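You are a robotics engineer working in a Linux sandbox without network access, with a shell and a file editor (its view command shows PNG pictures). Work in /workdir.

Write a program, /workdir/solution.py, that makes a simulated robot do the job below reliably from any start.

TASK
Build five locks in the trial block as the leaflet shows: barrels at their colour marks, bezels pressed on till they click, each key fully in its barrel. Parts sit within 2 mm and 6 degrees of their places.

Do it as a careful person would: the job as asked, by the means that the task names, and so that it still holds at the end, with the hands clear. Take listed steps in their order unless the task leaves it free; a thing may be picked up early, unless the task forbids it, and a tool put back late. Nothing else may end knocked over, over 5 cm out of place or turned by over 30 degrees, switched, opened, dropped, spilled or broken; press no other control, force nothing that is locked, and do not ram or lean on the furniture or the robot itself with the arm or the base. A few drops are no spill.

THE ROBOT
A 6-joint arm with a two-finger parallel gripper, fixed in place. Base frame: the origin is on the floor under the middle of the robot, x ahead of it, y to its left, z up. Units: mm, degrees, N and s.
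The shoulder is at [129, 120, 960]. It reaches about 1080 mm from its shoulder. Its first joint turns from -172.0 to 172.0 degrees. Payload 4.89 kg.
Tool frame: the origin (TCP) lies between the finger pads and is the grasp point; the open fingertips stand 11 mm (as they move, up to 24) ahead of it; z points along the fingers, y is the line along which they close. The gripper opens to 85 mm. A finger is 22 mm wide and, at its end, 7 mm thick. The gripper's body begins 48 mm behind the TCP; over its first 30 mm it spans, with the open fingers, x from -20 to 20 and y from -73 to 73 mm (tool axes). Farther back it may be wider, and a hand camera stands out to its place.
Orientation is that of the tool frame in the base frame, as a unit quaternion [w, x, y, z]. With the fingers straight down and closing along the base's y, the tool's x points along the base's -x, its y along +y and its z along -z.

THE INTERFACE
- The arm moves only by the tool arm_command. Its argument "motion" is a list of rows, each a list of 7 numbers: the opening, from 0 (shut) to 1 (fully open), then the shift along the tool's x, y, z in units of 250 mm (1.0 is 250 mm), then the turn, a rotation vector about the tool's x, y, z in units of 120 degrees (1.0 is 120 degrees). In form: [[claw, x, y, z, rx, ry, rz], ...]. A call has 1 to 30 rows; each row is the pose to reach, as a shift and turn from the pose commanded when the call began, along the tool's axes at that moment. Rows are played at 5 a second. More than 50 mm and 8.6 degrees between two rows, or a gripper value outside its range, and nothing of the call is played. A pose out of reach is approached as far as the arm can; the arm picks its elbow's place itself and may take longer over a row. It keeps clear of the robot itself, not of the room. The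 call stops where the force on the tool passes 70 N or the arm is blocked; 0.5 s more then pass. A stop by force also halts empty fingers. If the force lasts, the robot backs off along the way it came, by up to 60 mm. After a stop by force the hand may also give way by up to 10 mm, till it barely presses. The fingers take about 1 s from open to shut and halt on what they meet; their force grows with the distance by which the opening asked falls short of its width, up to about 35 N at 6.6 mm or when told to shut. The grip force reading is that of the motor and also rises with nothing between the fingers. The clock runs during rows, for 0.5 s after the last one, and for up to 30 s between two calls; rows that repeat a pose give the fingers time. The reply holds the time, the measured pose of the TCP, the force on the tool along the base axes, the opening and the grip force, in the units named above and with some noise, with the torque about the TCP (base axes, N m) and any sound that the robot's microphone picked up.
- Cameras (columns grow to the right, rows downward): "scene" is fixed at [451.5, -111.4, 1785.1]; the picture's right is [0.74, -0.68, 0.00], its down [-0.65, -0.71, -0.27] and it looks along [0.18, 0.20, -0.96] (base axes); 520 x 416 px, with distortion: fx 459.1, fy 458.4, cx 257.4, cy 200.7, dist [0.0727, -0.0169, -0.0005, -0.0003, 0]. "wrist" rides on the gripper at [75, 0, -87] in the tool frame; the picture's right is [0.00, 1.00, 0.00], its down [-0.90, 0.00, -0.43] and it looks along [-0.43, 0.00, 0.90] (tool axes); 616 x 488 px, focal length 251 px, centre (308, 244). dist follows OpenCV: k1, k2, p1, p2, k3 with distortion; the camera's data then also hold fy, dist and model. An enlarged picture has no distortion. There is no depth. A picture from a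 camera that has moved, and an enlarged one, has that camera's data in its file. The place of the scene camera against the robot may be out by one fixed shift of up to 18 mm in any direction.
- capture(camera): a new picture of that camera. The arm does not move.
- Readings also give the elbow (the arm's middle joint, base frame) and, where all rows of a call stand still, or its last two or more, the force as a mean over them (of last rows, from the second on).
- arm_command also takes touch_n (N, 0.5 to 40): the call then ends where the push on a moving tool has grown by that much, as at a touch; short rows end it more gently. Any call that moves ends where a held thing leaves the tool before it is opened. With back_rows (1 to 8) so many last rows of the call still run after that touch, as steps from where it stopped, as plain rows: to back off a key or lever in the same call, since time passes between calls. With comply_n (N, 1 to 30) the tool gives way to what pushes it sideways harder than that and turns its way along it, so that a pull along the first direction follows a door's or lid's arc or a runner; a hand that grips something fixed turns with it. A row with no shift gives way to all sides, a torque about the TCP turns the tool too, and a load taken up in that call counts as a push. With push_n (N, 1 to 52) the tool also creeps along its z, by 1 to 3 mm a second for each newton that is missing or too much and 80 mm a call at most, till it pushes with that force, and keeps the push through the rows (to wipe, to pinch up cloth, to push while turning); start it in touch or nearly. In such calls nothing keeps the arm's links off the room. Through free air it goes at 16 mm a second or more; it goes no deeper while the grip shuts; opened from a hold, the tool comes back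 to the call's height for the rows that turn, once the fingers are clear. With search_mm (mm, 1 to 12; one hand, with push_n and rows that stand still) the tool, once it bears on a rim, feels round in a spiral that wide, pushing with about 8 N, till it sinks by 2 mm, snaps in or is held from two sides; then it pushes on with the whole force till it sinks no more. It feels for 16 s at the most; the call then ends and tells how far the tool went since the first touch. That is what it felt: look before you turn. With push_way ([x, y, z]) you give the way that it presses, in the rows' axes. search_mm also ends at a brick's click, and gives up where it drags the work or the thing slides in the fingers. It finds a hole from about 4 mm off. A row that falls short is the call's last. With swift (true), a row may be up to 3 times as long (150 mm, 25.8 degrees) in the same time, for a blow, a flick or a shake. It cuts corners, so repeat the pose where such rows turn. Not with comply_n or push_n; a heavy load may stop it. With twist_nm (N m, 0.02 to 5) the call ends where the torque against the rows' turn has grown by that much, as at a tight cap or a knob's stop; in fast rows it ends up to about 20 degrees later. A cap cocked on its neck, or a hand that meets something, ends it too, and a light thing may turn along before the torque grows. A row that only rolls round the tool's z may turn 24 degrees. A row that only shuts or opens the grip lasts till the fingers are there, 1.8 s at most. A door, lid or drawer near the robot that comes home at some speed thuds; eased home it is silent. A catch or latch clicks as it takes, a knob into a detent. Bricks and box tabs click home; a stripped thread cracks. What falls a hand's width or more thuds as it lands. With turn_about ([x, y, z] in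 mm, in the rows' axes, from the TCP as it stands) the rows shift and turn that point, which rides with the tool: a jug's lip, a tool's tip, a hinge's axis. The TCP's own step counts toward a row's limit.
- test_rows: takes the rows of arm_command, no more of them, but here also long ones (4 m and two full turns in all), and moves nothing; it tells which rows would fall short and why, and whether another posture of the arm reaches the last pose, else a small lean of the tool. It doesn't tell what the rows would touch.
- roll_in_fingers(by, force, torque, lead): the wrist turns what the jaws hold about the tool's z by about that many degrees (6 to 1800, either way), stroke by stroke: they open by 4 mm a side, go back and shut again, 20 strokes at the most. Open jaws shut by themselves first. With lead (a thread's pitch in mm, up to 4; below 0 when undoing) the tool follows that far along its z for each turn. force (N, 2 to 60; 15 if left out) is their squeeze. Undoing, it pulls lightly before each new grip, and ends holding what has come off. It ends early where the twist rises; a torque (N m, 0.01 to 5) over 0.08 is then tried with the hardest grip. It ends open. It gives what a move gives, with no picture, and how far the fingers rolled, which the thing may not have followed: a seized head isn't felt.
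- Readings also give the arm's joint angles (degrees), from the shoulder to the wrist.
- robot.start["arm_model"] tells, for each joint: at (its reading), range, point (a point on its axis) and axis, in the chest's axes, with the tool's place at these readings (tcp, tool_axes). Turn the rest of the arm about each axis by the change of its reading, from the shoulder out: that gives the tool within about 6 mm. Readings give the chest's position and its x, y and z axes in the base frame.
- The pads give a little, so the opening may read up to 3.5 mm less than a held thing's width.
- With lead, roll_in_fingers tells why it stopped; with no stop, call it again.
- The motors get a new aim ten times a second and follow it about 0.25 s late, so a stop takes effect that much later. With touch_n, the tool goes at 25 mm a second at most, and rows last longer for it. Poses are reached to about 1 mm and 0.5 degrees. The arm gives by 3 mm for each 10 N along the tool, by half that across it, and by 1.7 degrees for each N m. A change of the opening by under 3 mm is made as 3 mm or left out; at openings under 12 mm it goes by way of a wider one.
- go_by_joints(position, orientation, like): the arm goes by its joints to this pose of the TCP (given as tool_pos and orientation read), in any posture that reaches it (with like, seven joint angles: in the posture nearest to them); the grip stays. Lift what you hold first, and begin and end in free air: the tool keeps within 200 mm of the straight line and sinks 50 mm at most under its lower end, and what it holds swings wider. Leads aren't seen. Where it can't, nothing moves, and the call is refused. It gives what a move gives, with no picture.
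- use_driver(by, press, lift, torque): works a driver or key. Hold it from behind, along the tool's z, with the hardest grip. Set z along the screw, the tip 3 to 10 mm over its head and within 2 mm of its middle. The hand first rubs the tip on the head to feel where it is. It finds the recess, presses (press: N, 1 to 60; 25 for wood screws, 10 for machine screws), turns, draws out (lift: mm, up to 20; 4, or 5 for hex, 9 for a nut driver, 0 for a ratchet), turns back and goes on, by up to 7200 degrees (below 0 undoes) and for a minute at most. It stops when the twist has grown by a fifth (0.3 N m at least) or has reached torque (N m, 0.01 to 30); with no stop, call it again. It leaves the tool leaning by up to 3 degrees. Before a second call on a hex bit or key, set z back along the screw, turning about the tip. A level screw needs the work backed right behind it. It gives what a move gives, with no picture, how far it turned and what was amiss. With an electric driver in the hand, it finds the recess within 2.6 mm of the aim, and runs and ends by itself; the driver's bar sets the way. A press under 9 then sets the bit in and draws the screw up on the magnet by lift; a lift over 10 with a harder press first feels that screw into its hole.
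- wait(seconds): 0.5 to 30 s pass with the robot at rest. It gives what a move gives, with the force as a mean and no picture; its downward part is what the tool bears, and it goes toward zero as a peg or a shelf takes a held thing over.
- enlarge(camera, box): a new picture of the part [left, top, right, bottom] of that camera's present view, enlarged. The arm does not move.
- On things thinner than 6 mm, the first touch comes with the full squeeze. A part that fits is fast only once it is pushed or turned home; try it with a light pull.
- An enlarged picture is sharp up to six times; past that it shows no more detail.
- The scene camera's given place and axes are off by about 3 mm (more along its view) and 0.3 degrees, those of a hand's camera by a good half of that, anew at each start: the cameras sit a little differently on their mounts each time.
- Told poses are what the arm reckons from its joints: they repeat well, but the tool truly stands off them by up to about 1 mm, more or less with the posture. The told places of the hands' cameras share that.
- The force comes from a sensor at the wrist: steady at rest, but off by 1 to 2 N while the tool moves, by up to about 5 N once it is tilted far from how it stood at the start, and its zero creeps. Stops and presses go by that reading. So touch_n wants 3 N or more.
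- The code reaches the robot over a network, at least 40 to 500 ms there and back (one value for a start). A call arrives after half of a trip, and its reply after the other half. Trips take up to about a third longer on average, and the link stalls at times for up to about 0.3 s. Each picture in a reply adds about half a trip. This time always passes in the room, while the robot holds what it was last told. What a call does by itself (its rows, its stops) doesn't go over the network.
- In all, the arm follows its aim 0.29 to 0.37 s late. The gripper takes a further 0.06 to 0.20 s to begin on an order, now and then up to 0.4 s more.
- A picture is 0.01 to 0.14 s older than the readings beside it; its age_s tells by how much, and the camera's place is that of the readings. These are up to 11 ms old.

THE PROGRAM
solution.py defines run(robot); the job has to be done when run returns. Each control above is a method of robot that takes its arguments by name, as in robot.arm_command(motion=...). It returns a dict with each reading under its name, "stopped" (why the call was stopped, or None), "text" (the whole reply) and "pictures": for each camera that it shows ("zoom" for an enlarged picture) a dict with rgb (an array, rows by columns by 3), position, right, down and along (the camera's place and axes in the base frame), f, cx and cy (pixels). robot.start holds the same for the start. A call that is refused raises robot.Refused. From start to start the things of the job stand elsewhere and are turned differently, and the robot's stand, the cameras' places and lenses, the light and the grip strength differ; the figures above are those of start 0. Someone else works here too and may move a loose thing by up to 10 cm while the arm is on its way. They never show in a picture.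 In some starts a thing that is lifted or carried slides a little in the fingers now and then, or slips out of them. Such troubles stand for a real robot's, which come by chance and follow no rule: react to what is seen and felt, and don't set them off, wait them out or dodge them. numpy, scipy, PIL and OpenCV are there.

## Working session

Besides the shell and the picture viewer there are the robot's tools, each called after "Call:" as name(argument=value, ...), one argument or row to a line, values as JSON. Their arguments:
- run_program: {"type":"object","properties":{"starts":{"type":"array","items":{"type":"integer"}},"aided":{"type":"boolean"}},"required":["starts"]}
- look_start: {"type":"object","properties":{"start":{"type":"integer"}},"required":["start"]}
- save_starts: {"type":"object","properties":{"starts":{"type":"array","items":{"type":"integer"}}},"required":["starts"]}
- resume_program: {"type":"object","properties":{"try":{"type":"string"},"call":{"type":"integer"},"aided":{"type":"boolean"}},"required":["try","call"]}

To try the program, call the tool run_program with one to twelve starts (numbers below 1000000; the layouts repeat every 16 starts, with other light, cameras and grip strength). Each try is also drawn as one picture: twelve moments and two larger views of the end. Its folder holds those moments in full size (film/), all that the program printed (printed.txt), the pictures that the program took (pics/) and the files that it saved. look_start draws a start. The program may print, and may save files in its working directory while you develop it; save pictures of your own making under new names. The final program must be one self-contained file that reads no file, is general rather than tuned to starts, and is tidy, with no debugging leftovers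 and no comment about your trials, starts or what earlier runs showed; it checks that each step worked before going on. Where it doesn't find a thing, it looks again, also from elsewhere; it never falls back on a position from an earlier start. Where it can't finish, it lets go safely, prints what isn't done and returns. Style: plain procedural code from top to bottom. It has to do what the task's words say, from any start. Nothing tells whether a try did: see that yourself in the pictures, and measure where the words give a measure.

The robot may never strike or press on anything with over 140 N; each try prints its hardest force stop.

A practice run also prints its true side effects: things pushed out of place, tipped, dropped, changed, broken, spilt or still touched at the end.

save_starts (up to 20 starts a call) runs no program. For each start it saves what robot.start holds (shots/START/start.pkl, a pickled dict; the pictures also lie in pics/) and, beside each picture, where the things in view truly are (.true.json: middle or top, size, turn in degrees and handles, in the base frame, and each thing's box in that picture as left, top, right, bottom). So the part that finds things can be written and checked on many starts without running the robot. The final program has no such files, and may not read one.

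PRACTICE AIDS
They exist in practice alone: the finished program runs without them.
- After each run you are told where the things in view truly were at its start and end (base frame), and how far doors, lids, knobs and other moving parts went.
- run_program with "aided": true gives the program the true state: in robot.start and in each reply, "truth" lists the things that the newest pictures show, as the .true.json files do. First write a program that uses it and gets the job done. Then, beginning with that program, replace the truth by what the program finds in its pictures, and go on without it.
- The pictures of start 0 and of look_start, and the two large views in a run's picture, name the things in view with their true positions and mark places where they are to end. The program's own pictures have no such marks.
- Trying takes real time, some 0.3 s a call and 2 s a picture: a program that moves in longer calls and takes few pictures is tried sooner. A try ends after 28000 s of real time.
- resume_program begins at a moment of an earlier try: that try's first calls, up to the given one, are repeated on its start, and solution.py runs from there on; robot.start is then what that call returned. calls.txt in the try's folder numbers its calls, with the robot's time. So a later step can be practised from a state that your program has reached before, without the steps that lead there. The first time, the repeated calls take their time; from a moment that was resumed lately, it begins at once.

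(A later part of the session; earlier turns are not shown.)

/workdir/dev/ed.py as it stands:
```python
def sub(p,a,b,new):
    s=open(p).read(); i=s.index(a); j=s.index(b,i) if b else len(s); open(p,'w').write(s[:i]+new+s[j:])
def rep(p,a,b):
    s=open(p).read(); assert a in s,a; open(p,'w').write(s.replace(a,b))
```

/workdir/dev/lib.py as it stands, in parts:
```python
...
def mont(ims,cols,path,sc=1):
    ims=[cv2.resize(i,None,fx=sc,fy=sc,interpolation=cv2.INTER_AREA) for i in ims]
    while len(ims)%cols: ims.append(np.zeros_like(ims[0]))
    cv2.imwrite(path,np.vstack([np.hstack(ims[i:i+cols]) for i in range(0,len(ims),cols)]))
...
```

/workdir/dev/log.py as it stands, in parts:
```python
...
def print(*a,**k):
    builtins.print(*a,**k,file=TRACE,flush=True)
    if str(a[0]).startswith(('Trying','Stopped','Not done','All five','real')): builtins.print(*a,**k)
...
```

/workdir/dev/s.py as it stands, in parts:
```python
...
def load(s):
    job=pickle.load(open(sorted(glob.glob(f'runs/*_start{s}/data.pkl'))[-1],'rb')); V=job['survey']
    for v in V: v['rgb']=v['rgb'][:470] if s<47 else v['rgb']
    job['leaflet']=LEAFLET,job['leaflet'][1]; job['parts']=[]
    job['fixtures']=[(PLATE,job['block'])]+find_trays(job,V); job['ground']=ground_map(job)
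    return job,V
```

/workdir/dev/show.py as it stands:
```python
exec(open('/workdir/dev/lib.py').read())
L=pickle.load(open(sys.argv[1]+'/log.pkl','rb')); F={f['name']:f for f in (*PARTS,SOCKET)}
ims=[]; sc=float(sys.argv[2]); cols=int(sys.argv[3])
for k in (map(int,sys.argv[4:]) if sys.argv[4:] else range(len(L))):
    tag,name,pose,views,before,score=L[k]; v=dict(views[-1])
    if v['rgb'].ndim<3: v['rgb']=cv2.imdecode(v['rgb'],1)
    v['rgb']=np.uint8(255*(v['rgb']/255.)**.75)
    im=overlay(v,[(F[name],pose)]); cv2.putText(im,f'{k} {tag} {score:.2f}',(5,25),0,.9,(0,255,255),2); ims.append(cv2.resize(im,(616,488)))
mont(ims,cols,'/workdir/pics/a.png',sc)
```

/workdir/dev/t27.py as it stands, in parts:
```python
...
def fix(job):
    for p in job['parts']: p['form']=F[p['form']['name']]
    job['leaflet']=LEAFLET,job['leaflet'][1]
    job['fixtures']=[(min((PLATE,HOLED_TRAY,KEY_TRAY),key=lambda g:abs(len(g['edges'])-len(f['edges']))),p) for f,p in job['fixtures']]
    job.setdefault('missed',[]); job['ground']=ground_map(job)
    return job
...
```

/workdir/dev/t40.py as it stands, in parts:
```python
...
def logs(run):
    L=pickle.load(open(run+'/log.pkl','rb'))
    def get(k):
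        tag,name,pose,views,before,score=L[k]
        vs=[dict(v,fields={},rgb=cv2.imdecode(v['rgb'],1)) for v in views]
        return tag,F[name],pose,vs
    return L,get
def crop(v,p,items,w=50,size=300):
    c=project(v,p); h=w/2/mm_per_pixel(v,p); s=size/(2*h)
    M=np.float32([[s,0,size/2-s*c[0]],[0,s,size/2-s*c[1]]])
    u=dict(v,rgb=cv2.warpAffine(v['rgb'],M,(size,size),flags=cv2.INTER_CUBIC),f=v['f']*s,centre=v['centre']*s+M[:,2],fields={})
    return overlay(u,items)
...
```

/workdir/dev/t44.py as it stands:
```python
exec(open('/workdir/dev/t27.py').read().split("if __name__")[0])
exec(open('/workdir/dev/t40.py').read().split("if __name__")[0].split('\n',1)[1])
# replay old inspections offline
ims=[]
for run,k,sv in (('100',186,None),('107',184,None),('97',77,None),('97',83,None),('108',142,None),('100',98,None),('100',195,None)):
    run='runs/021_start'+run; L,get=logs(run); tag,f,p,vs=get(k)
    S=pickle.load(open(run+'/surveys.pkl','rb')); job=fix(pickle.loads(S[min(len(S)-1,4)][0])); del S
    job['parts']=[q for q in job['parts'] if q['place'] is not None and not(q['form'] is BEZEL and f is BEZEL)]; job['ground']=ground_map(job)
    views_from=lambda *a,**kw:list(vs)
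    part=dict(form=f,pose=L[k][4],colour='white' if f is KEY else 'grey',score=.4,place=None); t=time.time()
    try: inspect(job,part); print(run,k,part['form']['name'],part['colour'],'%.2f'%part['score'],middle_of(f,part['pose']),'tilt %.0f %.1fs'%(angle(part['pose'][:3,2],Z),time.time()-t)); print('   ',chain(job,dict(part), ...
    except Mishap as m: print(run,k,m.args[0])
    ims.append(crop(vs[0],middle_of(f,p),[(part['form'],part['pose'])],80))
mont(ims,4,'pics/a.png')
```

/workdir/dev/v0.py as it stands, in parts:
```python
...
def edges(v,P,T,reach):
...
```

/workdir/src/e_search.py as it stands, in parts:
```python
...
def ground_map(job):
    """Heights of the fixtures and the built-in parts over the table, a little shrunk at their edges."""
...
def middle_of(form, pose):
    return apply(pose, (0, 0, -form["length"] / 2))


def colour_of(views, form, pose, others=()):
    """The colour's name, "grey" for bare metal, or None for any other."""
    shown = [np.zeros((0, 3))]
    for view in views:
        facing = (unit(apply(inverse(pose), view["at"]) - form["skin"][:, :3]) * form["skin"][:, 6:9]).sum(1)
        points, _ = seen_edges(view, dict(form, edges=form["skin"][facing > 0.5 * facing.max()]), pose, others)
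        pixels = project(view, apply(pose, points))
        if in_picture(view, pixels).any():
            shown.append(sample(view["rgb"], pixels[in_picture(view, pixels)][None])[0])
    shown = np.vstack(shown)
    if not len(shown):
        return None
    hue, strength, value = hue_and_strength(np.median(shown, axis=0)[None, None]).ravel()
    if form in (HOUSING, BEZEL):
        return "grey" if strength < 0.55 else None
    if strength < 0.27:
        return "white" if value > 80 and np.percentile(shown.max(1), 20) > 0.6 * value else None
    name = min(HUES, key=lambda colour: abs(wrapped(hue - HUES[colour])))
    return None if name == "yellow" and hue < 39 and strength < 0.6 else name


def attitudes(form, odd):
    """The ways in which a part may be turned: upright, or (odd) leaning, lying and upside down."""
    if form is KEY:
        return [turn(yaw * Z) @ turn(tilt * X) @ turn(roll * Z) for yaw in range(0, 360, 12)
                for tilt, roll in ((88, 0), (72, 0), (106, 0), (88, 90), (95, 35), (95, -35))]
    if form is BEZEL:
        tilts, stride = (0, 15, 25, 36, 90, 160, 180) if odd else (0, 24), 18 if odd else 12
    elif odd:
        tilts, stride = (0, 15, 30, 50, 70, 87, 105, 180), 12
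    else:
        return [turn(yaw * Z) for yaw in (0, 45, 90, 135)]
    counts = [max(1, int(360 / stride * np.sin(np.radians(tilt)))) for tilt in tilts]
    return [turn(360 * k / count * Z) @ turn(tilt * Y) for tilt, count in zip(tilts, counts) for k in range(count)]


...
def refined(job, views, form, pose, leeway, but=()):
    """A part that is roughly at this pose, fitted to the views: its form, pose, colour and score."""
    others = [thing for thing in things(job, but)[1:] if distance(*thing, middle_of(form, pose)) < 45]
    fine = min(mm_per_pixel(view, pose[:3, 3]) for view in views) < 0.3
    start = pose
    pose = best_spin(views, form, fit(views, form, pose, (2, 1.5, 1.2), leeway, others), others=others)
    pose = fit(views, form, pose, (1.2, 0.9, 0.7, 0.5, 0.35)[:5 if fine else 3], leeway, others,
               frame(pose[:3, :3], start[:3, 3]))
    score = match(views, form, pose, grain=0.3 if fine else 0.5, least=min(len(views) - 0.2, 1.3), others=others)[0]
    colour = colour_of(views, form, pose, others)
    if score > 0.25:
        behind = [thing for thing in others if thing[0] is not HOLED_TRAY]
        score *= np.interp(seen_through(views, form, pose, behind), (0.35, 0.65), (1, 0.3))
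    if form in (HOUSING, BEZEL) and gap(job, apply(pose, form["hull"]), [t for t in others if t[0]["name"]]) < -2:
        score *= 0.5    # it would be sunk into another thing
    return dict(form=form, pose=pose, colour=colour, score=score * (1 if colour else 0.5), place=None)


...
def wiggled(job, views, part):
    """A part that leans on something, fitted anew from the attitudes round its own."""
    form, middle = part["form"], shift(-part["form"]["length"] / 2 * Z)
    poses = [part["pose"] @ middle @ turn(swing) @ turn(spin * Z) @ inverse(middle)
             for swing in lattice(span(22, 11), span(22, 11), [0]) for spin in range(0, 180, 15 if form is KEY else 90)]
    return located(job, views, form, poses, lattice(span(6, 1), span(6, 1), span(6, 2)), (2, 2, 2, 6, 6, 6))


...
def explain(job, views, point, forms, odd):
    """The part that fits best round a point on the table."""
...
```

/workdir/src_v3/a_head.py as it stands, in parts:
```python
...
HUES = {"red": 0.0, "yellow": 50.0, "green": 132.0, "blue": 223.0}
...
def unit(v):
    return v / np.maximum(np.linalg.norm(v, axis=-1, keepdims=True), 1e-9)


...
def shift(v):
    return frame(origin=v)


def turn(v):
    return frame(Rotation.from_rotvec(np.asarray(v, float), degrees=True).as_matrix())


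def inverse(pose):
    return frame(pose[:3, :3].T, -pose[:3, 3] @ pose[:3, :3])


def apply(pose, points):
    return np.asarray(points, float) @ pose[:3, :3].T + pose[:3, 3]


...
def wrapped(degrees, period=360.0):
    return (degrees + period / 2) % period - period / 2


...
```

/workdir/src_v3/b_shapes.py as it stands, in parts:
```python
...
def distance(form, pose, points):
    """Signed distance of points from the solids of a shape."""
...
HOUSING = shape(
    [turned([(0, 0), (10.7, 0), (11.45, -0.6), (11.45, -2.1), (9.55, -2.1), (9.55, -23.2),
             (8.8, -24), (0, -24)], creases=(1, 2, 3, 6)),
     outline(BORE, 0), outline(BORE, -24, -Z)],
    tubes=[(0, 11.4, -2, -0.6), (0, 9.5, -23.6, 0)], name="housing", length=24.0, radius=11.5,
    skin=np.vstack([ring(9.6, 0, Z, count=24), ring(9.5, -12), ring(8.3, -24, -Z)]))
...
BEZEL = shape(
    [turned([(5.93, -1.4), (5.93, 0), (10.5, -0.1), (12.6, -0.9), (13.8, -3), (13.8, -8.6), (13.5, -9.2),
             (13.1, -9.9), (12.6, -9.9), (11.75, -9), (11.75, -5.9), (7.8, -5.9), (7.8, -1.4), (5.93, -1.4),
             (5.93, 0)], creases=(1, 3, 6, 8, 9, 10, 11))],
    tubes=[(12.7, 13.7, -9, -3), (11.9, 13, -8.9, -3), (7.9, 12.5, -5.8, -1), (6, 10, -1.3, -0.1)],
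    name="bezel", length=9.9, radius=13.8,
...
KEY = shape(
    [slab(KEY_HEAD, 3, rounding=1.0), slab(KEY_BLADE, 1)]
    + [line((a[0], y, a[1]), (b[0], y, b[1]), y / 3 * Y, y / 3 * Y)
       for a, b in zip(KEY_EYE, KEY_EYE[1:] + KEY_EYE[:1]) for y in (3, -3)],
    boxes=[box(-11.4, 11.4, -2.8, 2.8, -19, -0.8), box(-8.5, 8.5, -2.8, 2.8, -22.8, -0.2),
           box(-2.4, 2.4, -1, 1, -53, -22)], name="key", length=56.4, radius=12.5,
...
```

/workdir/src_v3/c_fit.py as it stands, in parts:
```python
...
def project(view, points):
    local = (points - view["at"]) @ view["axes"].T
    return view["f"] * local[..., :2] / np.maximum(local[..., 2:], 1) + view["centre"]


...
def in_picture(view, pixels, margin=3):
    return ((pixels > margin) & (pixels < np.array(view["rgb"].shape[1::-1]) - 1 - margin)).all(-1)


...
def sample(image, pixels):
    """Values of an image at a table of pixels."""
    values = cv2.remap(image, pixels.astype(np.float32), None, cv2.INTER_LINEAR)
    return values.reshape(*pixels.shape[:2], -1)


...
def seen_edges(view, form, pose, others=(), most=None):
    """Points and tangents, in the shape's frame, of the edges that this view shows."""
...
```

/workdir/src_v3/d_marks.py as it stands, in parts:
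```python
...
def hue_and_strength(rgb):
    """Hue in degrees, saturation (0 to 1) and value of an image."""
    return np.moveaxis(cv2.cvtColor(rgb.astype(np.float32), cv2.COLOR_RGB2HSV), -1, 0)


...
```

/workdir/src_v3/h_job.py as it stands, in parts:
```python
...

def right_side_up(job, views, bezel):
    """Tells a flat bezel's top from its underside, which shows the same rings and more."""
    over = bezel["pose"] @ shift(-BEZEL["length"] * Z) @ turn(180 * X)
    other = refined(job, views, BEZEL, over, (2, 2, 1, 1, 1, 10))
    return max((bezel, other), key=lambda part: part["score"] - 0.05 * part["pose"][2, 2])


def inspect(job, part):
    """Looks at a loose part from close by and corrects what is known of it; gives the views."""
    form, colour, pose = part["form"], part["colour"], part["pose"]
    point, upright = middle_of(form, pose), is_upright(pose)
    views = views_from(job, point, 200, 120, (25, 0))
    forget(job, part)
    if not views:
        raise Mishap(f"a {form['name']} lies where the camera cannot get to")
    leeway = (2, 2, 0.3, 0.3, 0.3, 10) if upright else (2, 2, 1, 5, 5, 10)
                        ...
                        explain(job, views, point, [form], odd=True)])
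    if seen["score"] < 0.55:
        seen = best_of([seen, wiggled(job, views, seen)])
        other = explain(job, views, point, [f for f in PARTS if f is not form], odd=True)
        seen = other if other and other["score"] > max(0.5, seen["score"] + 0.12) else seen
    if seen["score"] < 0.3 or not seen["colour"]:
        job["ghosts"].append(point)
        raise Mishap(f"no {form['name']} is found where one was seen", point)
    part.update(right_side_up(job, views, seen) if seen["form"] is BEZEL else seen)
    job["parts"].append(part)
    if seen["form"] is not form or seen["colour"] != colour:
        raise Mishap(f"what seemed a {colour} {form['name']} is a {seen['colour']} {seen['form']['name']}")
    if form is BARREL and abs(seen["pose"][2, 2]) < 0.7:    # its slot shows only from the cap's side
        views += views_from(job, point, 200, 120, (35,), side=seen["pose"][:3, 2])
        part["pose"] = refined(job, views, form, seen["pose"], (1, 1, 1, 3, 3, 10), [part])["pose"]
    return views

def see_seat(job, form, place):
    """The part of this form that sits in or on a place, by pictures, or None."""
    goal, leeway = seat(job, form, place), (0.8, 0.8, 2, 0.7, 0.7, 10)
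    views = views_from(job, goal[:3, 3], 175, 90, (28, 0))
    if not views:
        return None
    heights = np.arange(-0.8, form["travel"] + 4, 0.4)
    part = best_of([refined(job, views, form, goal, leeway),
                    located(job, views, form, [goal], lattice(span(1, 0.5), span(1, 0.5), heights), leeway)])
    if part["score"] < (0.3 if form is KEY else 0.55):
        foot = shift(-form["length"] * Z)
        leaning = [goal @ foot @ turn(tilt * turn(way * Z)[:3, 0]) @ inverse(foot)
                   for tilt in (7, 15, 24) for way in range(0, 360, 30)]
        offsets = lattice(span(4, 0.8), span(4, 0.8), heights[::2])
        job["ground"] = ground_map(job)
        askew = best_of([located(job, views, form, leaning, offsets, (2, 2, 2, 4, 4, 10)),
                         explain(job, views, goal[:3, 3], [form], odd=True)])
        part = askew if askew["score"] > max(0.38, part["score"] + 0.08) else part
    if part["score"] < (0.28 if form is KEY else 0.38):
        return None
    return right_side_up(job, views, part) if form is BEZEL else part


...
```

View /workdir/pics/a.png

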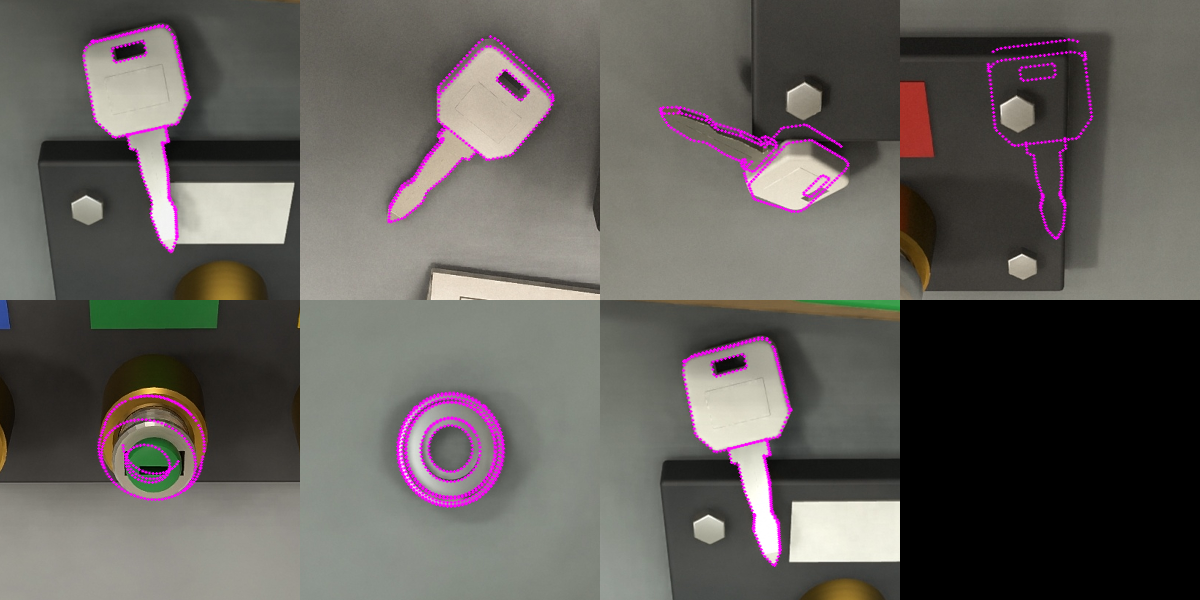

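```bash
cd /workdir && cat > dev/t45.py <<'E'
exec(open('/workdir/dev/t44.py').read().split("# replay")[0])
run='runs/021_start97'; L,get=logs(run); tag,f,p,vs=get(77); print(tag,len(vs))
S=pickle.load(open(run+'/surveys.pkl','rb')); job=fix(pickle.loads(S[min(len(S)-1,4)][0])); del S
job['parts']=[q for q in job['parts'] if q['place'] is not None]; job['ground']=ground_map(job)
part=dict(form=f,pose=p,colour='white',score=.4,place=None)
r=wiggled(job,vs,part); print(r['score'],r['colour'],r['pose'][:3])
r2=wiggled(job,vs,r); print(r2['score'],r2['colour'],r2['pose'][:3])
e=explain(job,vs,middle_of(f,p),[KEY],True); print(e['score'],e['colour'],e['pose'][:3])
r3=wiggled(job,vs,e); print(r3['score'],r3['colour'],r3['pose'][:3])
mont([crop(v,middle_of(f,p),[(f,q['pose'])] if q else [],80) for v in vs for q in (None,r,r2,e,r3)],5,'pics/a.png')
E
python3 dev/t45.py
```

```text
inspect 2
0.28534644842147827 None [[  -0.67    0.45    0.58  909.04]
 [   0.66    0.01    0.75 -254.21]
 [   0.34    0.89   -0.3   745.4 ]]
0.28534407913684845 None [[  -0.67    0.45    0.58  909.03]
 [   0.66    0.01    0.75 -254.21]
 [   0.34    0.89   -0.3   745.4 ]]
0.2205536887049675 white [[  -0.79   -0.15    0.6   913.71]
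 [   0.6     0.05    0.8  -253.74]
 [  -0.15    0.99    0.05  743.58]]
0.2843536362051964 None [[  -0.67    0.45    0.58  909.09]
 [   0.66    0.01    0.75 -254.21]
 [   0.34    0.89   -0.3   745.29]]
```

View /workdir/pics/a.png

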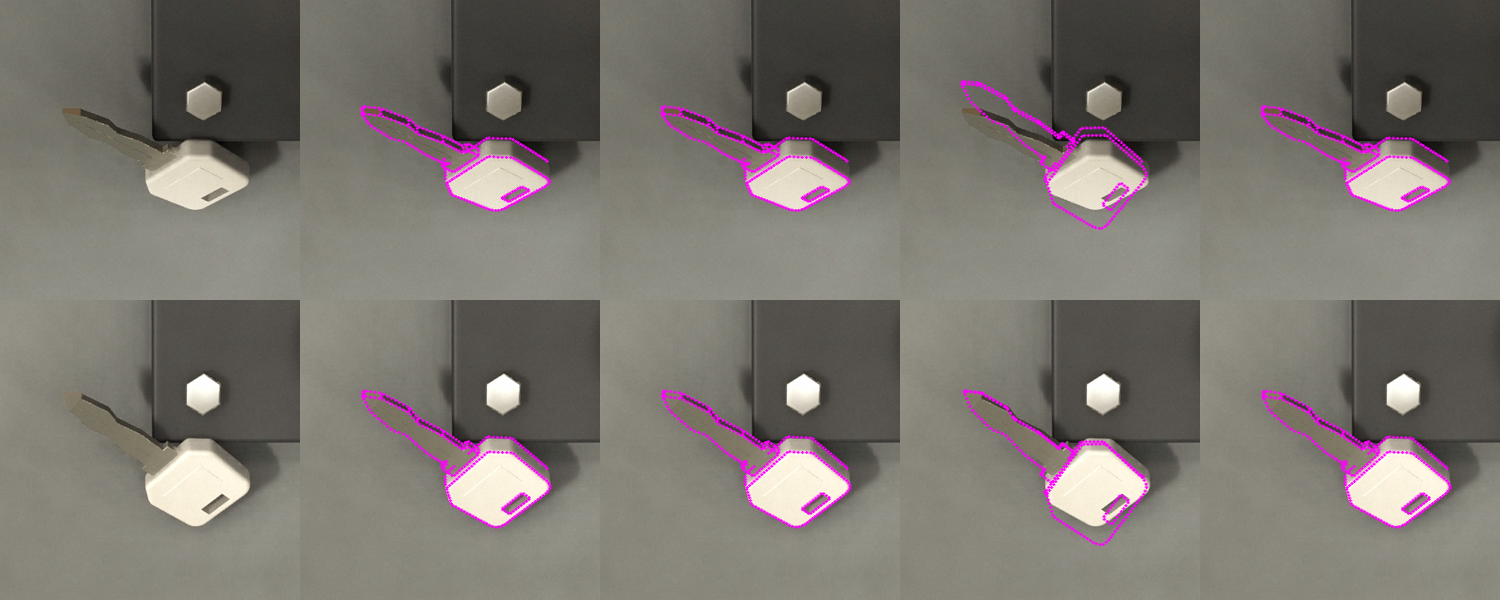

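```bash
cd /workdir && sed -i 's/np.percentile(shown.max(1), 20) > 0.6 \* value/np.percentile(shown.max(1), 35) > 0.6 * value/' src/e_search.py && time python3 dev/t44.py
```

```text
runs/021_start100 186 key white 0.86 [ 764.07 -294.24  751.64] tilt 109 3.2s
    LIE c7 w24 sp12 pick 14/13 put 7/-90 > HOME c24 w24 sp12 pick 43/90 put 45/0 0.3s
runs/021_start107 184 key white 0.87 [ 920.22 -315.3   741.75] tilt 89 3.5s
    LIE c8 w24 sp12 pick 3/-39 put 2/-90 > HOME c24 w24 sp12 pick 43/90 put 45/0 0.3s
runs/021_start97 77 no key is found where one was seen
runs/021_start97 83 no key is found where one was seen
runs/021_start108 142 no bezel is found where one was seen
runs/021_start100 98 bezel grey 0.73 [694.19 239.92 745.5 ] tilt 180 0.3s
    LIE c21 w28 sp12 pick 45/1 put 47/90 > HOME c17 w28 sp12 pick 48/90 put 40/0 1.9s
runs/021_start100 195 key white 0.86 [ 762.37 -299.94  751.82] tilt 108 2.6s
    LIE c7 w24 sp12 pick 9/13 put 12/-90 > HOME c24 w24 sp12 pick 43/90 put 45/0 0.2s
real	1m1.402s
user	1m36.860s
sys	0m0.682s
```

```bash
cd /workdir && grep -v peak runs/021_start100/trace.txt | sed -n '1,400p' | grep -n "INJECT drop housing" ; grep -v peak runs/021_start100/trace.txt | awk '/INJECT drop housing/{f=1} f{print; n++} n>48{exit}' | cut -c1-190
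```

```text
16: 126   INJECT drop housing grey row 14 of 15 [ 815.  -216.3  817.7]
 126   INJECT drop housing grey row 14 of 15 [ 815.  -216.3  817.7]
Trying again: slipped
 130 #6   explain housing [ 808.  -202.6  784.6] d [0. 0. 0.] turn [0. 0. 0.] tilt 86.2 yaw 12.5 score 0.25 grey
 130 #7   see_seat NONE housing [ 815.6 -216.   783. ] d [0. 0. 0.] turn [0. 0. 0.] tilt 0.0 yaw -90.0 score 0.00
 144 SURVEY 6 views 2s gone new houg0.46[ 784. -107.  766.] lacking []
 144 == housing 1
 148 #8   inspect housing [ 551.1 -210.   764.3] d [-0. -0.  0.] turn [ 0.  -0.1  0.1] tilt 0.1 yaw -26.5 score 0.89 grey
      plan 0.1s cost 0.3 spare 12 w 23 pick tilt 0 yaw 41 put tilt 0 yaw -22 [-0.  -0.  17.2]
 151 #9   pick housing [ 551.1 -209.8  764.4] d [-0.   0.1  0.1] turn [ 0.1 -0.2 -0. ] tilt 0.2 yaw -26.5 score 0.80 grey
      shut 0.0
Trying again: the fingers did not close on the part
 171 SURVEY 6 views 3s gone houg0.89[ 551. -210.  752.] new houg0.78[ 594. -162.  753.] lacking []
 171 == housing 1
 177 #10  inspect housing [ 594.1 -161.6  764.6] d [-0.2 -0.1 -0. ] turn [ 0.1 -0.2 -1.1] tilt 0.2 yaw -28.4 score 0.83 grey
      plan 0.1s cost 0.3 spare 12 w 23 pick tilt 0 yaw 39 put tilt 0 yaw -22 [-0.  -0.  17.2]
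 180 #11  pick housing [ 593.9 -161.5  764.6] d [-0.1  0.1 -0. ] turn [ 0.  -0.2  0.2] tilt 0.4 yaw -28.2 score 0.78 grey
      shut 20.8
 190 #12  held housing [ 815.5 -216.7  817.6] d [0.  0.  0.1] turn [ 0.5 -0.3  0. ] tilt 0.3 yaw -89.8 score 0.73 open 20.8 
      target [-0.4 -0.2  0. ] short 0 tilt 1 yaw -22
      down insert [-0.1 -0.   0.5] [0.2, -0.5, 0.2] TOUCH
 201 #13  see_seat housing [ 815.2 -215.7  783.4] d [-0.5  0.3  0.4] turn [ 0.1  0.  -0.2] tilt 0.1 yaw 89.9 score 0.86 grey
 201 == housing 2
 203 #14  inspect housing [ 784.  -107.   778.2] d [-0.3  0.2 -0. ] turn [ 0.2  0.1 35.6] tilt 0.6 yaw -35.7 score 0.47 grey
      plan 0.1s cost 0.2 spare 12 w 23 pick tilt 1 yaw 17 put tilt 0 yaw 23 [-0.   0.  17.2]
 205 #15  pick housing [ 783.9 -106.3  778.2] d [ 0.1 -0.   0. ] turn [-0.1  0.1 27.9] tilt 0.7 yaw -67.7 score 0.42 grey
      shut 17.9
Trying again: the fingers did not close on the part
 225 SURVEY 6 views 1s gone new lacking []
 225 == housing 2
 229 #16  inspect housing [561.4   9.2 764.5] d [-0.3  0.  -0. ] turn [-0.2 -0.1  0.3] tilt 0.1 yaw 65.9 score 0.76 grey
      plan 0.1s cost 0.1 spare 12 w 23 pick tilt 0 yaw -2 put tilt 0 yaw 23 [-0.  -0.  17.2]
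 231 #17  pick housing [561.4   9.2 764.4] d [ 0. -0. -0.] turn [-0.3 -0.1 -0.1] tilt 0.2 yaw 65.8 score 0.79 grey
      shut 20.8
 242 #18  held housing [ 815.5 -159.7  816.8] d [-0.   0.   0.1] turn [-0.6 -0.3 -0. ] tilt 0.6 yaw 89.8 score 0.75 open 20.8 
      target [-0.5  0.1  0. ] short 0 tilt 1 yaw 23
      down insert [ 0.1 -0.3  0.4] [0.3, -0.3, 0.2] TOUCH
 253 #19  see_seat housing [ 815.2 -160.1  783. ] d [-0.4 -0.1 -0.1] turn [ 0.  -0.3 -0.2] tilt 0.3 yaw 89.8 score 0.86 grey
 253 == housing 3
 256 #20  inspect housing [700.5 215.8 764.5] d [-0.4 -0.1 -0. ] turn [-0.  -0.1  0.4] tilt 0.4 yaw 21.5 score 0.79 grey
      plan 0.1s cost 0.4 spare 12 w 23 pick tilt 0 yaw -46 put tilt 0 yaw 23 [-0.  -0.  17.2]
 259 #21  pick housing [700.4 215.1 764.5] d [-0.  -0.6  0. ] turn [-0.   0.  -0.3] tilt 0.4 yaw 21.2 score 0.74 grey
      shut 20.8
 269 #22  held housing [ 815.5 -103.9  817.7] d [-0.2 -0.  -0.3] turn [-0.3  0.1 -0. ] tilt 0.4 yaw 89.7 score 0.72 open 20.8 
      target [-0.4  0.1  0. ] short 0 tilt 0 yaw 23
      down insert [0.4 0.3 0.1] [0.6, 0.1, 0.4] 
 280 #23  see_seat housing [ 815.5 -103.8  782.6] d [-0.1  0.2 -0.5] turn [-0.1  0.2 -0.1] tilt 0.2 yaw 89.9 score 0.82 grey
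 280 == housing 4
 282 #24  inspect housing [ 783.9 -106.1  778.2] d [ 0.1  0.1 -0. ] turn [-0. -0. 23.] tilt 0.6 yaw -72.7 score 0.56 grey
      plan 0.1s cost 0.1 spare 12 w 23 pick tilt 1 yaw -5 put tilt 0 yaw -22 [-0.  -0.  17.2]
```

```bash
cd /workdir && grep -v peak runs/021_start100/trace.txt | awk '/INJECT drop housing/{f=1} f{n++; if(n>49)print} n>85{exit}' | cut -c1-170; cat > dev/t46.py <<'E'
exec(open('/workdir/dev/t44.py').read().split("# replay")[0])
run='runs/021_start100'; L,get=logs(run); ims=[]
for k in (14,15,24):
    tag,f,p,vs=get(k); print(tag,len(vs))
    ims+=[crop(vs[-1],middle_of(f,p),[],50),crop(vs[-1],middle_of(f,p),[(f,p)],50)]
mont(ims,6,'pics/a.png',0.8)
run='runs/021_start97'; L,get=logs(run); tag,f,p,vs=get(77)
S=pickle.load(open(run+'/surveys.pkl','rb')); job=fix(pickle.loads(S[min(len(S)-1,4)][0])); del S
job['parts']=[q for q in job['parts'] if q['place'] is not None]; job['ground']=ground_map(job)
r=wiggled(job,vs,dict(form=f,pose=p)); print(r['score'],r['colour']); pose=r['pose']; form=KEY
for view in vs:
    facing = (unit(apply(inverse(pose), view["at"]) - form["skin"][:, :3]) * form["skin"][:, 6:9]).sum(1)
    points, _ = seen_edges(view, dict(form, edges=form["skin"][facing > 0.5 * facing.max()]), pose, ())
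    s=sample(view['rgb'],project(view,apply(pose,points))[None])[0]; print(s.max(1))
E
python3 dev/t46.py
```

```text
 284 #25  pick housing [ 784.1 -106.3  778.2] d [ 0.2 -0.1  0. ] turn [-0.1 -0.   5.3] tilt 0.7 yaw -67.3 score 0.38 grey
      shut 19.2
 292 #26  held housing [815.3 -47.6 817.5] d [-0.   0.1 -0.2] turn [ 0.2 -0.2 -0. ] tilt 0.5 yaw 90.0 score 0.30 open 19.2 
      target [-0.3  0.   0. ] short 0 tilt 0 yaw -22
      down insert [ 0.1  0.1 15.9] [0.1, -0.2, -0.2] TOUCH
      down insert [ 1.  -0.5 15.9] [0.7, -0.1, 0.5] TOUCH
      down insert [-0.6 -0.3 15.7] [0.7, -0.5, 0.1] TOUCH
 305 #27  held housing [816.  -47.8 817.4] d [-0.  0. -0.] turn [-0.1  0.  -0. ] tilt 0.2 yaw 90.0 score 0.30 open 19.2 
      target [-0.1 -0.1  0. ] short 0 tilt 0 yaw -22
      down insert [ 0.4  0.2 15.5] [0.3, -0.2, 0.1] TOUCH
      down insert [ 0.   0.9 15.7] [0.3, -0.6, 0.1] TOUCH
      down insert [-0.6 -1.4 15.6] [0.4, -0.2, -0.3] TOUCH
      down insert [ 1.5 -0.2 15.8] [0.7, 0.0, 0.1] TOUCH
      down insert [-2.4  0.2 15.7] [0.7, -0.5, 0.0] TOUCH
 325 #28  held housing [816.2 -48.  817.6] d [ 0.   0.1 -0. ] turn [-0.  -0.1 -0. ] tilt 0.1 yaw 90.0 score 0.30 open 19.2 
      target [-0.2 -0.1  0. ] short 0 tilt 0 yaw -22
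      down insert [ 0.9 -0.  15.8] [0.4, -0.3, 0.0] TOUCH
      down insert [ 1.   0.2 15.5] [0.7, -0.1, 0.3] TOUCH
      down insert [-1.3 -0.1 15.7] [0.5, -0.5, 0.1] TOUCH
      down insert [-0.3  0.7 15.6] [0.2, -0.3, -0.4] TOUCH
      down insert [ 0.2 -1.  15.6] [0.1, -0.3, 0.4] TOUCH
      down insert [ 2.9 -1.  15.5] [-0.2, -0.4, 0.4] TOUCH
      down insert [-2.9  1.1 15.6] [0.6, -0.5, 0.1] TOUCH
Trying again: a housing does not go in
 356 #29  held housing [756.7 240.3 800. ] d [-0.  -0.1  0. ] turn [-0.1  0.1 -0. ] tilt 0.5 yaw -75.4 score 0.30 open 19.2 
      target [0. 0. 0.] short 0 tilt 0 yaw -7
      down set_down [-0.3  0.6  2. ] [0.4, -0.4, 0.6] TOUCH
 363 == housing 4
 364 #30  inspect housing [756.3 239.5 763.9] d [ 0.8 -0.5  0. ] turn [ 0.  -0.  73.1] tilt 0.0 yaw -1.9 score 0.43 grey
 366 #31  inspect housing [756.5 241.2 763.9] d [0. 0. 0.] turn [-0.3  0.   5. ] tilt 0.3 yaw -3.2 score 0.38 grey
 366 #32  explain housing [758.2 240.2 740.3] d [0. 0. 0.] turn [0. 0. 0.] tilt 179.4 yaw -54.7 score 0.74 grey
      plan 0.7s NONE
      plan 0.7s NONE
      plan 0.7s NONE
      plan 1.1s NONE
      plan 0.7s NONE
      plan 0.4s cost 23.4 spare 12 w 19 pick tilt 44 yaw -32 put tilt 47 yaw 90 [-12.   -0.   35.1]
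inspect 1
pick 2
inspect 1
0.28534644842147827 None
[231 232 233 230 230 229 230 227 228 229 226 223 228 224 225 223  73  75  77  78  77  78  73  70  71  74]
[248 249 250 249 253 252 250 250 252 250 251 252 254 254 250 253 115 114 111 112 117 110 111 109 112 111]
```

View /workdir/pics/a.png

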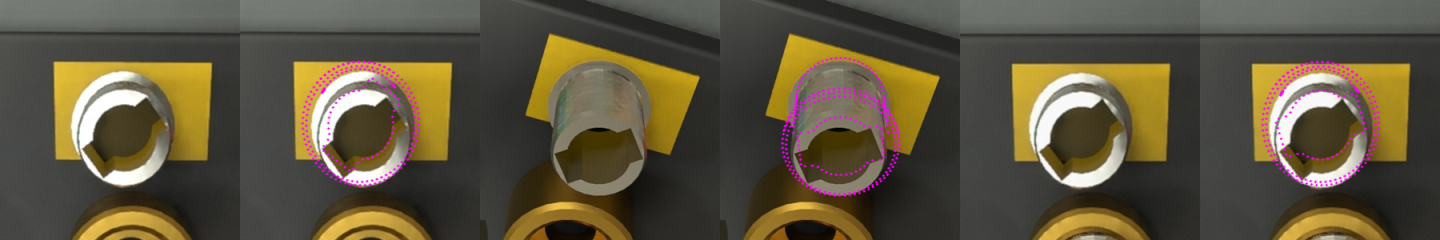

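```bash
cd /workdir && cat > /tmp/e.py <<'E'
exec(open('/workdir/dev/ed.py').read())
rep('src/e_search.py','''        points, _ = seen_edges(view, dict(form, edges=form["skin"][facing > 0.5 * facing.max()]), pose, others)
''','''        front = form["skin"][facing > (0.9 if form is KEY else 0.5) * facing.max()]
        points, _ = seen_edges(view, dict(form, edges=front), pose, others)
''')
rep('src/e_search.py','shown.max(1), 35)','shown.max(1), 25)')
sub('src/h_job.py','def right_side_up','def inspect','''def right_side_up(job, views, part):
    """Tells a bezel's or housing's top from its underside, which shows much the same edges."""
    form = part["form"]
    if form not in (HOUSING, BEZEL):
        return part
    other = refined(job, views, form, part["pose"] @ shift(-form["length"] * Z) @ turn(180 * X), (2, 2, 1, 1, 1, 10))
    return max((part, other), key=lambda option: option["score"] - 0.05 * option["pose"][2, 2])


''')
rep('src/h_job.py','''part.update(right_side_up(job, views, seen) if seen["form"] is BEZEL else seen)''','''part.update(right_side_up(job, views, seen))''')
rep('src/h_job.py','''    return right_side_up(job, views, part) if form is BEZEL else part
''','''    return right_side_up(job, views, part)
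''')
E
python3 /tmp/e.py; python3 dev/t44.py; cat > dev/t47.py <<'E'
exec(open('/workdir/dev/t44.py').read().split("# replay")[0])
# flip margins over the logged inspections / seats
for run in sys.argv[1:]:
    L,get=logs(run); ST=pickle.load(open(run+'/states.pkl','rb')); out=[]
    job,_=pickle.loads(ST[0][1]); job=fix(job); job['parts']=[]
    for k,l in enumerate(L):
        if l[0] in('INSPECTED','see_seat') and l[1] in('housing','bezel'):
            tag,f,p,vs=get(k)
            a=refined(job,vs,f,p,(2,2,1,1,1,10)); b=refined(job,vs,f,p@shift(-f['length']*Z)@turn(180*X),(2,2,1,1,1,10))
            out.append('%s%s %.2f/%.2f'%(tag[0],f['name'][0],a['score'],b['score']))
        if l[0] in('INSPECTED','see_seat') and l[1]=='key':
            tag,f,p,vs=get(k); out.append(str(colour_of(vs,f,p))[:2])
    print(run,' '.join(out))
E
python3 dev/t47.py runs/022_start6[0457]
```

```text
runs/021_start100 186 key white 0.86 [ 764.07 -294.24  751.64] tilt 109 1.8s
    LIE c7 w24 sp12 pick 14/13 put 7/-90 > HOME c24 w24 sp12 pick 43/90 put 45/0 0.2s
runs/021_start107 184 key white 0.87 [ 920.22 -315.3   741.75] tilt 89 1.8s
    LIE c8 w24 sp12 pick 3/-39 put 2/-90 > HOME c24 w24 sp12 pick 43/90 put 45/0 0.2s
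runs/021_start97 77 no key is found where one was seen
runs/021_start97 83 no key is found where one was seen
runs/021_start108 142 no bezel is found where one was seen
runs/021_start100 98 bezel grey 0.73 [694.19 239.92 745.5 ] tilt 180 0.5s
    LIE c21 w28 sp12 pick 45/1 put 47/90 > HOME c17 w28 sp12 pick 48/90 put 40/0 3.0s
runs/021_start100 195 key white 0.86 [ 762.37 -299.94  751.82] tilt 108 3.4s
    LIE c7 w24 sp12 pick 9/13 put 12/-90 > HOME c24 w24 sp12 pick 43/90 put 45/0 0.3s
runs/022_start60 Ih 0.80/0.39 sh 0.78/0.19 Ih 0.80/0.32 sh 0.77/0.19 Ih 0.80/0.36 sh 0.79/0.19 Ih 0.78/0.30 Ih 0.80/0.28 sh 0.80/0.19 Ih 0.76/0.30 sh 0.79/0.19 Ib 0.74/0.47 sb 0.82/0.41 sb 0.76/0.40 Ib 0.72/0.20 sb 0.87/0.42 sb 0.86/0.41 Ib 0.37/0.19 sb 0.83/0.44 sb 0.86/0.47 Ib 0.74/0.43 sb 0.82/0.46 sb 0.75/0.45 Ib 0.83/0.50 sb 0.83/0.47 sb 0.84/0.48 wh wh bl bl gr gr ye ye re re
runs/022_start64 Ih 0.79/0.38 sh 0.85/0.19 Ih 0.76/0.32 Ih 0.77/0.30 sh 0.85/0.18 Ih 0.81/0.27 sh 0.75/0.32 Ih 0.76/0.28 sh 0.81/0.36 Ih 0.24/0.21 Ih 0.50/0.20 Ih 0.43/0.18 Ih 0.75/0.35 sh 0.81/0.19 Ib 0.78/0.44 sb 0.77/0.47 sb 0.77/0.48 Ib 0.72/0.20 sb 0.82/0.46 sb 0.82/0.48 Ib 0.78/0.47 sb 0.79/0.44 sb 0.79/0.45 Ib 0.67/0.19 sb 0.78/0.46 sb 0.79/0.47 Ib 0.71/0.18 sb 0.81/0.49 sb 0.81/0.50 wh wh bl bl gr gr ye ye re re
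runs/022_start65 Ih 0.79/0.50 sh 0.84/0.42 Ih 0.79/0.38 sh 0.82/0.38 Ih 0.77/0.31 sh 0.82/0.17 Ih 0.73/0.32 sh 0.77/0.30 Ih 0.73/0.34 sh 0.81/0.36 Ib 0.74/0.43 sb 0.70/0.44 sb 0.75/0.43 Ib 0.76/0.45 sb 0.82/0.46 sb 0.83/0.48 Ib 0.72/0.38 sb 0.82/0.48 sb 0.83/0.49 Ib 0.78/0.57 sb 0.80/0.48 sb 0.71/0.48 Ib 0.73/0.48 sb 0.82/0.51 sb 0.79/0.53 wh wh bl bl gr gr ye ye re re
runs/022_start67 Ih 0.77/0.27 sh 0.86/0.21 Ih 0.78/0.36 sh 0.83/0.33 Ih 0.71/0.30 Ih 0.76/0.32 sh 0.81/0.18 Ih 0.79/0.31 sh 0.81/0.37 Ih 0.77/0.24 sh 0.80/0.33 Ib 0.72/0.38 sb 0.69/0.42 sb 0.73/0.45 Ib 0.70/0.19 sb 0.81/0.46 sb 0.81/0.47 Ib 0.75/0.41 sb 0.79/0.48 sb 0.73/0.43 Ib 0.73/0.43 sb 0.77/0.46 sb 0.79/0.47 Ib 0.73/0.47 sb 0.80/0.50 sb 0.80/0.50 wh wh bl bl gr gr ye ye re re
```

```bash
cd /workdir && grep "INSPECTED" runs/022_start6[04]/trace.txt | grep "housing\|bezel" | cut -c1-175 | awk '{print}' | sed 's/runs.022_start//; s/.trace.txt//' ; python3 dev/t46.py | tail -3
```

```text
60: 110 #1   INSPECTED housing [ 822.2 -202.2  764. ] d [-0.2 -0.4 -0.3] turn [0.2 0.2 0.8] tilt 0.4 yaw 46.9 score 0.79 grey
60: 149 #6   INSPECTED housing [ 826.6 -152.7  772.8] d [-0.5 -0.7 -0.5] turn [ 0.2 -0.2  0.1] tilt 0.5 yaw -43.0 score 0.78 grey
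60: 182 #11  INSPECTED housing [ 831.4 -100.8  772.9] d [-0.7 -0.3 -0.3] turn [ 0.2 -0.   1. ] tilt 0.1 yaw -86.2 score 0.63 grey
60: 217 #16  INSPECTED housing [724.8 -90.1 764.8] d [-0.6 -0.1 -0.2] turn [ 0.2 -0.1  0.3] tilt 0.2 yaw -65.7 score 0.68 grey
60: 253 #19  INSPECTED housing [730.7 -50.7 764.1] d [-0.1  0.1 -0.3] turn [-0.3  0.1  0.7] tilt 0.4 yaw -67.0 score 0.80 grey
60: 289 #25  INSPECTED housing [1012.4  127.1  765.2] d [-0.  -0.5 -0.2] turn [ 0.1 -0.1 -0.2] tilt 0.6 yaw -66.6 score 0.74 grey
60: 509 #56  INSPECTED bezel [ 798.1 -346.2  757.5] d [ 0.2 -0.5 -0.2] turn [ 0.  -0.1  0.3] tilt 0.2 yaw -4.1 score 0.75 grey
60: 567 #62  INSPECTED bezel [ 757.7 -210.3  749.3] d [ 0.2 -0.4 -0.1] turn [ 0.  -0.1 -2.5] tilt 0.1 yaw 7.4 score 0.73 grey
60: 627 #68  INSPECTED bezel [ 731.3 -271.8  749.1] d [-0.1  0.4 -0.3] turn [-0.   0.  -1.5] tilt 0.1 yaw -25.1 score 0.70 grey
60: 688 #74  INSPECTED bezel [ 729.5 -339.6  749.6] d [ 0.4 -0.  -0.2] turn [ 0.  -0.1 -0.7] tilt 0.0 yaw 8.4 score 0.73 grey
60: 743 #80  INSPECTED bezel [ 838.8 -441.3  758.3] d [-0.1  0.1 -0.3] turn [ 0.   0.  -1.1] tilt 0.1 yaw 22.7 score 0.82 grey
64:  95 #1   INSPECTED housing [708.6 -84.8 764.9] d [-0.1  0.3 -0.7] turn [ 0.2 -0.1 -1.6] tilt 0.6 yaw 73.2 score 0.77 grey
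64: 124 #6   INSPECTED housing [752.7 166.7 765.1] d [-0.1  0.2 -0.6] turn [ 0.2  0.1 -0.2] tilt 0.4 yaw 24.2 score 0.75 grey
64: 143 #9   INSPECTED housing [801.  138.5 764.8] d [-0.2  0.1 -0.5] turn [ 0.1  0.  -0. ] tilt 0.5 yaw 24.7 score 0.71 grey
64: 169 #14  INSPECTED housing [550.6 123.9 766. ] d [ 0.2 -0.3 -0.1] turn [ 0.1 -0.1  0.1] tilt 0.4 yaw -27.4 score 0.82 grey
64: 198 #20  INSPECTED housing [598.1 248.1 765.2] d [ 0.1  0.3 -0.1] turn [ 0.1 -0.2 -0.4] tilt 0.4 yaw -58.8 score 0.76 grey
64: 225 #25  INSPECTED housing [724.8 -67.5 750. ] d [ 0.1  0.2 -2.2] turn [ 0.9 -1.  62.7] tilt 86.5 yaw 30.3 score 0.48 grey
64: 267 #28  INSPECTED housing [ 746.6 -103.4  750.2] d [ 0.3  0.3 -1.7] turn [  0.7   1.6 174.7] tilt 85.6 yaw 24.3 score 0.53 grey
64: 306 #32  INSPECTED housing [618.8 350.3 750.5] d [-16.1  -1.8  -1.7] turn [  2.2  -1.3 -36.5] tilt 85.9 yaw -0.1 score 0.43 grey
64: 339 #36  INSPECTED housing [734.4 340.6 764.5] d [-0.6  0.6 -0.2] turn [-0.2 -0.2 40.7] tilt 0.3 yaw -67.3 score 0.75 grey
64: 564 #73  INSPECTED bezel [ 660.  -198.2  757.8] d [ 0.5  0.  -0.5] turn [ 0.  -0.  -1.9] tilt 0.0 yaw 0.5 score 0.77 grey
64: 606 #79  INSPECTED bezel [ 590.3 -236.7  749.9] d [-0.3 -0.2 -0.3] turn [ 0.  -0.1 -0.1] tilt 0.2 yaw -11.6 score 0.71 grey
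64: 649 #85  INSPECTED bezel [ 670.4 -322.1  758. ] d [ 0.2  0.1 -0.4] turn [ 0.1 -0.1 -1.1] tilt 0.2 yaw 14.1 score 0.77 grey
64: 692 #91  INSPECTED bezel [605.  -56.6 750.3] d [ 0.3 -0.  -0.2] turn [-0.   0.  -1.3] tilt 0.0 yaw -1.6 score 0.59 grey
64: 735 #97  INSPECTED bezel [ 562.6 -309.4  750. ] d [-0.2 -0.  -0.3] turn [-0.  -0.   1.3] tilt 0.1 yaw 12.3 score 0.70 grey
0.28534644842147827 None
[231 232 233 230 230 229 230 227 228 229 226 223 228 224 225 223  73  75  77  78  77  78  73  70  71  74]
[248 249 250 249 253 252 250 250 252 250 251 252 254 254 250 253 115 114 111 112 117 110 111 109 112 111]
```

```bash
cd /workdir && cat > /tmp/e.py <<'E'
exec(open('/workdir/dev/ed.py').read())
sub('src/e_search.py','def colour_of','def attitudes','''def colour_of(views, form, pose, others=()):
    """The colour's name, "grey" for bare metal, or None for any other."""
    shown, normals = [], form["skin"][:, 6:9]
    for view in views:
        front = normals[(normals @ (view["at"] - pose[:3, 3] ) @ pose[:3, :3]).argmax()] if 0 else None
        sight = apply(inverse(pose), view["at"])
        front = form["skin"][normals @ normals[(normals @ sight).argmax()] > 0.5]
        pixels = project(view, apply(pose, seen_edges(view, dict(form, edges=front), pose, others)[0]))
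        if in_picture(view, pixels).any():
            shown.append(sample(view["rgb"], pixels[in_picture(view, pixels)][None])[0])
    if not shown:
        return None
    hue, strength, value = hue_and_strength(np.median(np.vstack(shown), axis=0)[None, None]).ravel()
    if form in (HOUSING, BEZEL):
        return "grey" if strength < 0.55 else None
    if strength < 0.27:
        even = all(np.percentile(rgb.max(1), 25) > 0.6 * np.median(rgb.max(1)) for rgb in shown)
        return "white" if value > 80 and even else None
    name = min(HUES, key=lambda colour: abs(wrapped(hue - HUES[colour])))
    return None if name == "yellow" and hue < 39 and strength < 0.6 else name


'''.replace('''        front = normals[(normals @ (view["at"] - pose[:3, 3] ) @ pose[:3, :3]).argmax()] if 0 else None\n''',''))
sub('src/e_search.py','    if form in (HOUSING, BEZEL) and gap','    return dict(form=form, pose=pose, colour=colour','''    if form in (HOUSING, BEZEL) and any(distance(*thing, apply(pose, form["hull"])).min() < -2.5
                                        for thing in others if thing[0]["name"]):
        score *= 0.5    # it would be sunk into another thing
''')
E
python3 /tmp/e.py; python3 dev/t44.py; ls dev; sed -n 1,40p dev/t20.py
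```

```text
runs/021_start100 186 key white 0.86 [ 764.07 -294.24  751.64] tilt 109 2.0s
    LIE c7 w24 sp12 pick 14/13 put 7/-90 > HOME c24 w24 sp12 pick 43/90 put 45/0 0.2s
runs/021_start107 184 key white 0.87 [ 920.22 -315.3   741.75] tilt 89 1.8s
    LIE c8 w24 sp12 pick 3/-39 put 2/-90 > HOME c24 w24 sp12 pick 43/90 put 45/0 0.2s
runs/021_start97 77 key white 0.57 [ 892.62 -275.47  753.99] tilt 108 9.2s
    LIE c15 w56 sp12 pick 18/-38 put 5/0 > HOME c24 w24 sp12 pick 43/90 put 45/0 0.3s
runs/021_start97 83 no key is found where one was seen
runs/021_start108 142 no bezel is found where one was seen
runs/021_start100 98 bezel grey 0.73 [694.19 239.92 745.5 ] tilt 180 0.2s
    LIE c21 w28 sp12 pick 45/1 put 47/90 > HOME c17 w28 sp12 pick 48/90 put 40/0 1.5s
runs/021_start100 195 key white 0.86 [ 762.37 -299.94  751.82] tilt 108 1.9s
    LIE c7 w24 sp12 pick 9/13 put 12/-90 > HOME c24 w24 sp12 pick 43/90 put 45/0 0.2s
base.py
ed.py
inject.py
lib.py
log.py
m0.npy
main_data.py
main_x1.py
main_x2.py
mont.py
s.py
show.py
sum.sh
t1.py
t10.py
t11.py
t12.py
t13.py
t14.py
t15.py
t16.py
t17.py
t18.py
t19.py
t2.py
t20.py
t21.py
t22.py
t23.py
t24.py
t25.py
t26.py
t27.py
t28.py
t29.py
t3.py
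t30.py
t31.py
t32.py
t4.py
t40.py
t41.py
t42.py
t43.py
t44.py
t45.py
t46.py
t47.py
t5.py
t6.py
t7.py
t8.py
t9.py
v0.py
exec(open('dev/s.py').read())
VERBOSE='-v' in sys.argv
for s in [int(a) for a in sys.argv[1:] if a!='-v']:
    job,V=load(s); t=time.time(); search(job,V); print(s,'%.0f s'%(time.time()-t)); report(s,job['parts'])
```

```bash
cd /workdir && grep -v peak runs/022_start64/trace.txt | awk '/#25 /{f=1} f{n++; print} n>30{exit}' | cut -c1-170; python3 dev/show.py runs/022_start64 0.5 4 25 26 28 29 32 33 2>&1 | tail -3
```

```text
 225 #25  INSPECTED housing [724.8 -67.5 750. ] d [ 0.1  0.2 -2.2] turn [ 0.9 -1.  62.7] tilt 86.5 yaw 30.3 score 0.48 grey
      plan 1.0s NONE
      plan 0.8s NONE
      plan 0.9s NONE
      plan 0.9s cost 18.2 spare 12 w 23 pick tilt 48 yaw 90 put tilt 40 yaw -0 [-5.8  0.  17.5]
      plan 0.1s cost 5.9 spare 12 w 19 pick tilt 1 yaw -83 put tilt 4 yaw 90 [-16.9  -0.   18.6]
 240 #26  pick housing [724.8 -67.5 749.9] d [-0.  0. -0.] turn [ -0.   -0.  112.5] tilt 86.5 yaw 8.3 score 0.44 grey
      shut 17.6
 248   STOP stopped in row 6: the held thing left the tool; the commanded pose is now the measured one [] [714.2, 0.6, 816.8] 0.0 [-0.1, -0.2, 0.1]
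Trying again: a housing slipped out of the fingers
 260 SURVEY 6 views 5s gone new houg0.41/87[ 751. -115.  751.] lacking []
 260 == housing 4
 267 #28  INSPECTED housing [ 746.6 -103.4  750.2] d [ 0.3  0.3 -1.7] turn [  0.7   1.6 174.7] tilt 85.6 yaw 24.3 score 0.53 grey
      plan 2.9s NONE
      plan 1.8s NONE
      plan 2.3s NONE
      plan 0.9s cost 18.2 spare 12 w 23 pick tilt 48 yaw 90 put tilt 40 yaw -0 [-5.8  0.  17.5]
      plan 1.5s cost 16.7 spare 5 w 24 pick tilt 6 yaw 23 put tilt 3 yaw 0 [-8.5 12.  19.8]
 285 #29  pick housing [ 746.6 -103.4  750.2] d [ 0. -0. -0.] turn [ -0.1   0.1 172.5] tilt 85.7 yaw 23.8 score 0.42 grey
      shut 24.4
 297 #30  held housing [636.1 352.3 787.2] d [0. 0. 0.] turn [0. 0. 0.] tilt 87.9 yaw 0.6 score -0.03 open 24.4 
      target [0. 0. 0.] short 0 tilt 3 yaw 0
      down set_down [0.8 0.2 7.4] [-0.2, 0.3, 0.5] TOUCH
 303 == housing 4
 306 #32  INSPECTED housing [618.8 350.3 750.5] d [-16.1  -1.8  -1.7] turn [  2.2  -1.3 -36.5] tilt 85.9 yaw -0.1 score 0.43 grey
      plan 0.5s cost 17.6 spare 12 w 23 pick tilt 46 yaw 91 put tilt 40 yaw 1 [-5.8  0.  17.5]
 317 #33  pick housing [619.1 350.4 750.4] d [ 0.3  0.1 -0.1] turn [ 0.   0.3 45. ] tilt 85.9 yaw 3.1 score 0.44 grey
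      shut 20.8
 329 #34  held housing [734.2 340.8 799.4] d [-0.   0.   0.1] turn [ 0.2  0.1 -0. ] tilt 0.3 yaw 72.2 score 0.63 open 20.8 
      target [0. 0. 0.] short 0 tilt 40 yaw 1
      down set_down [0.1 0.4 0.1] [-1.1, -1.5, 0.5] TOUCH
```

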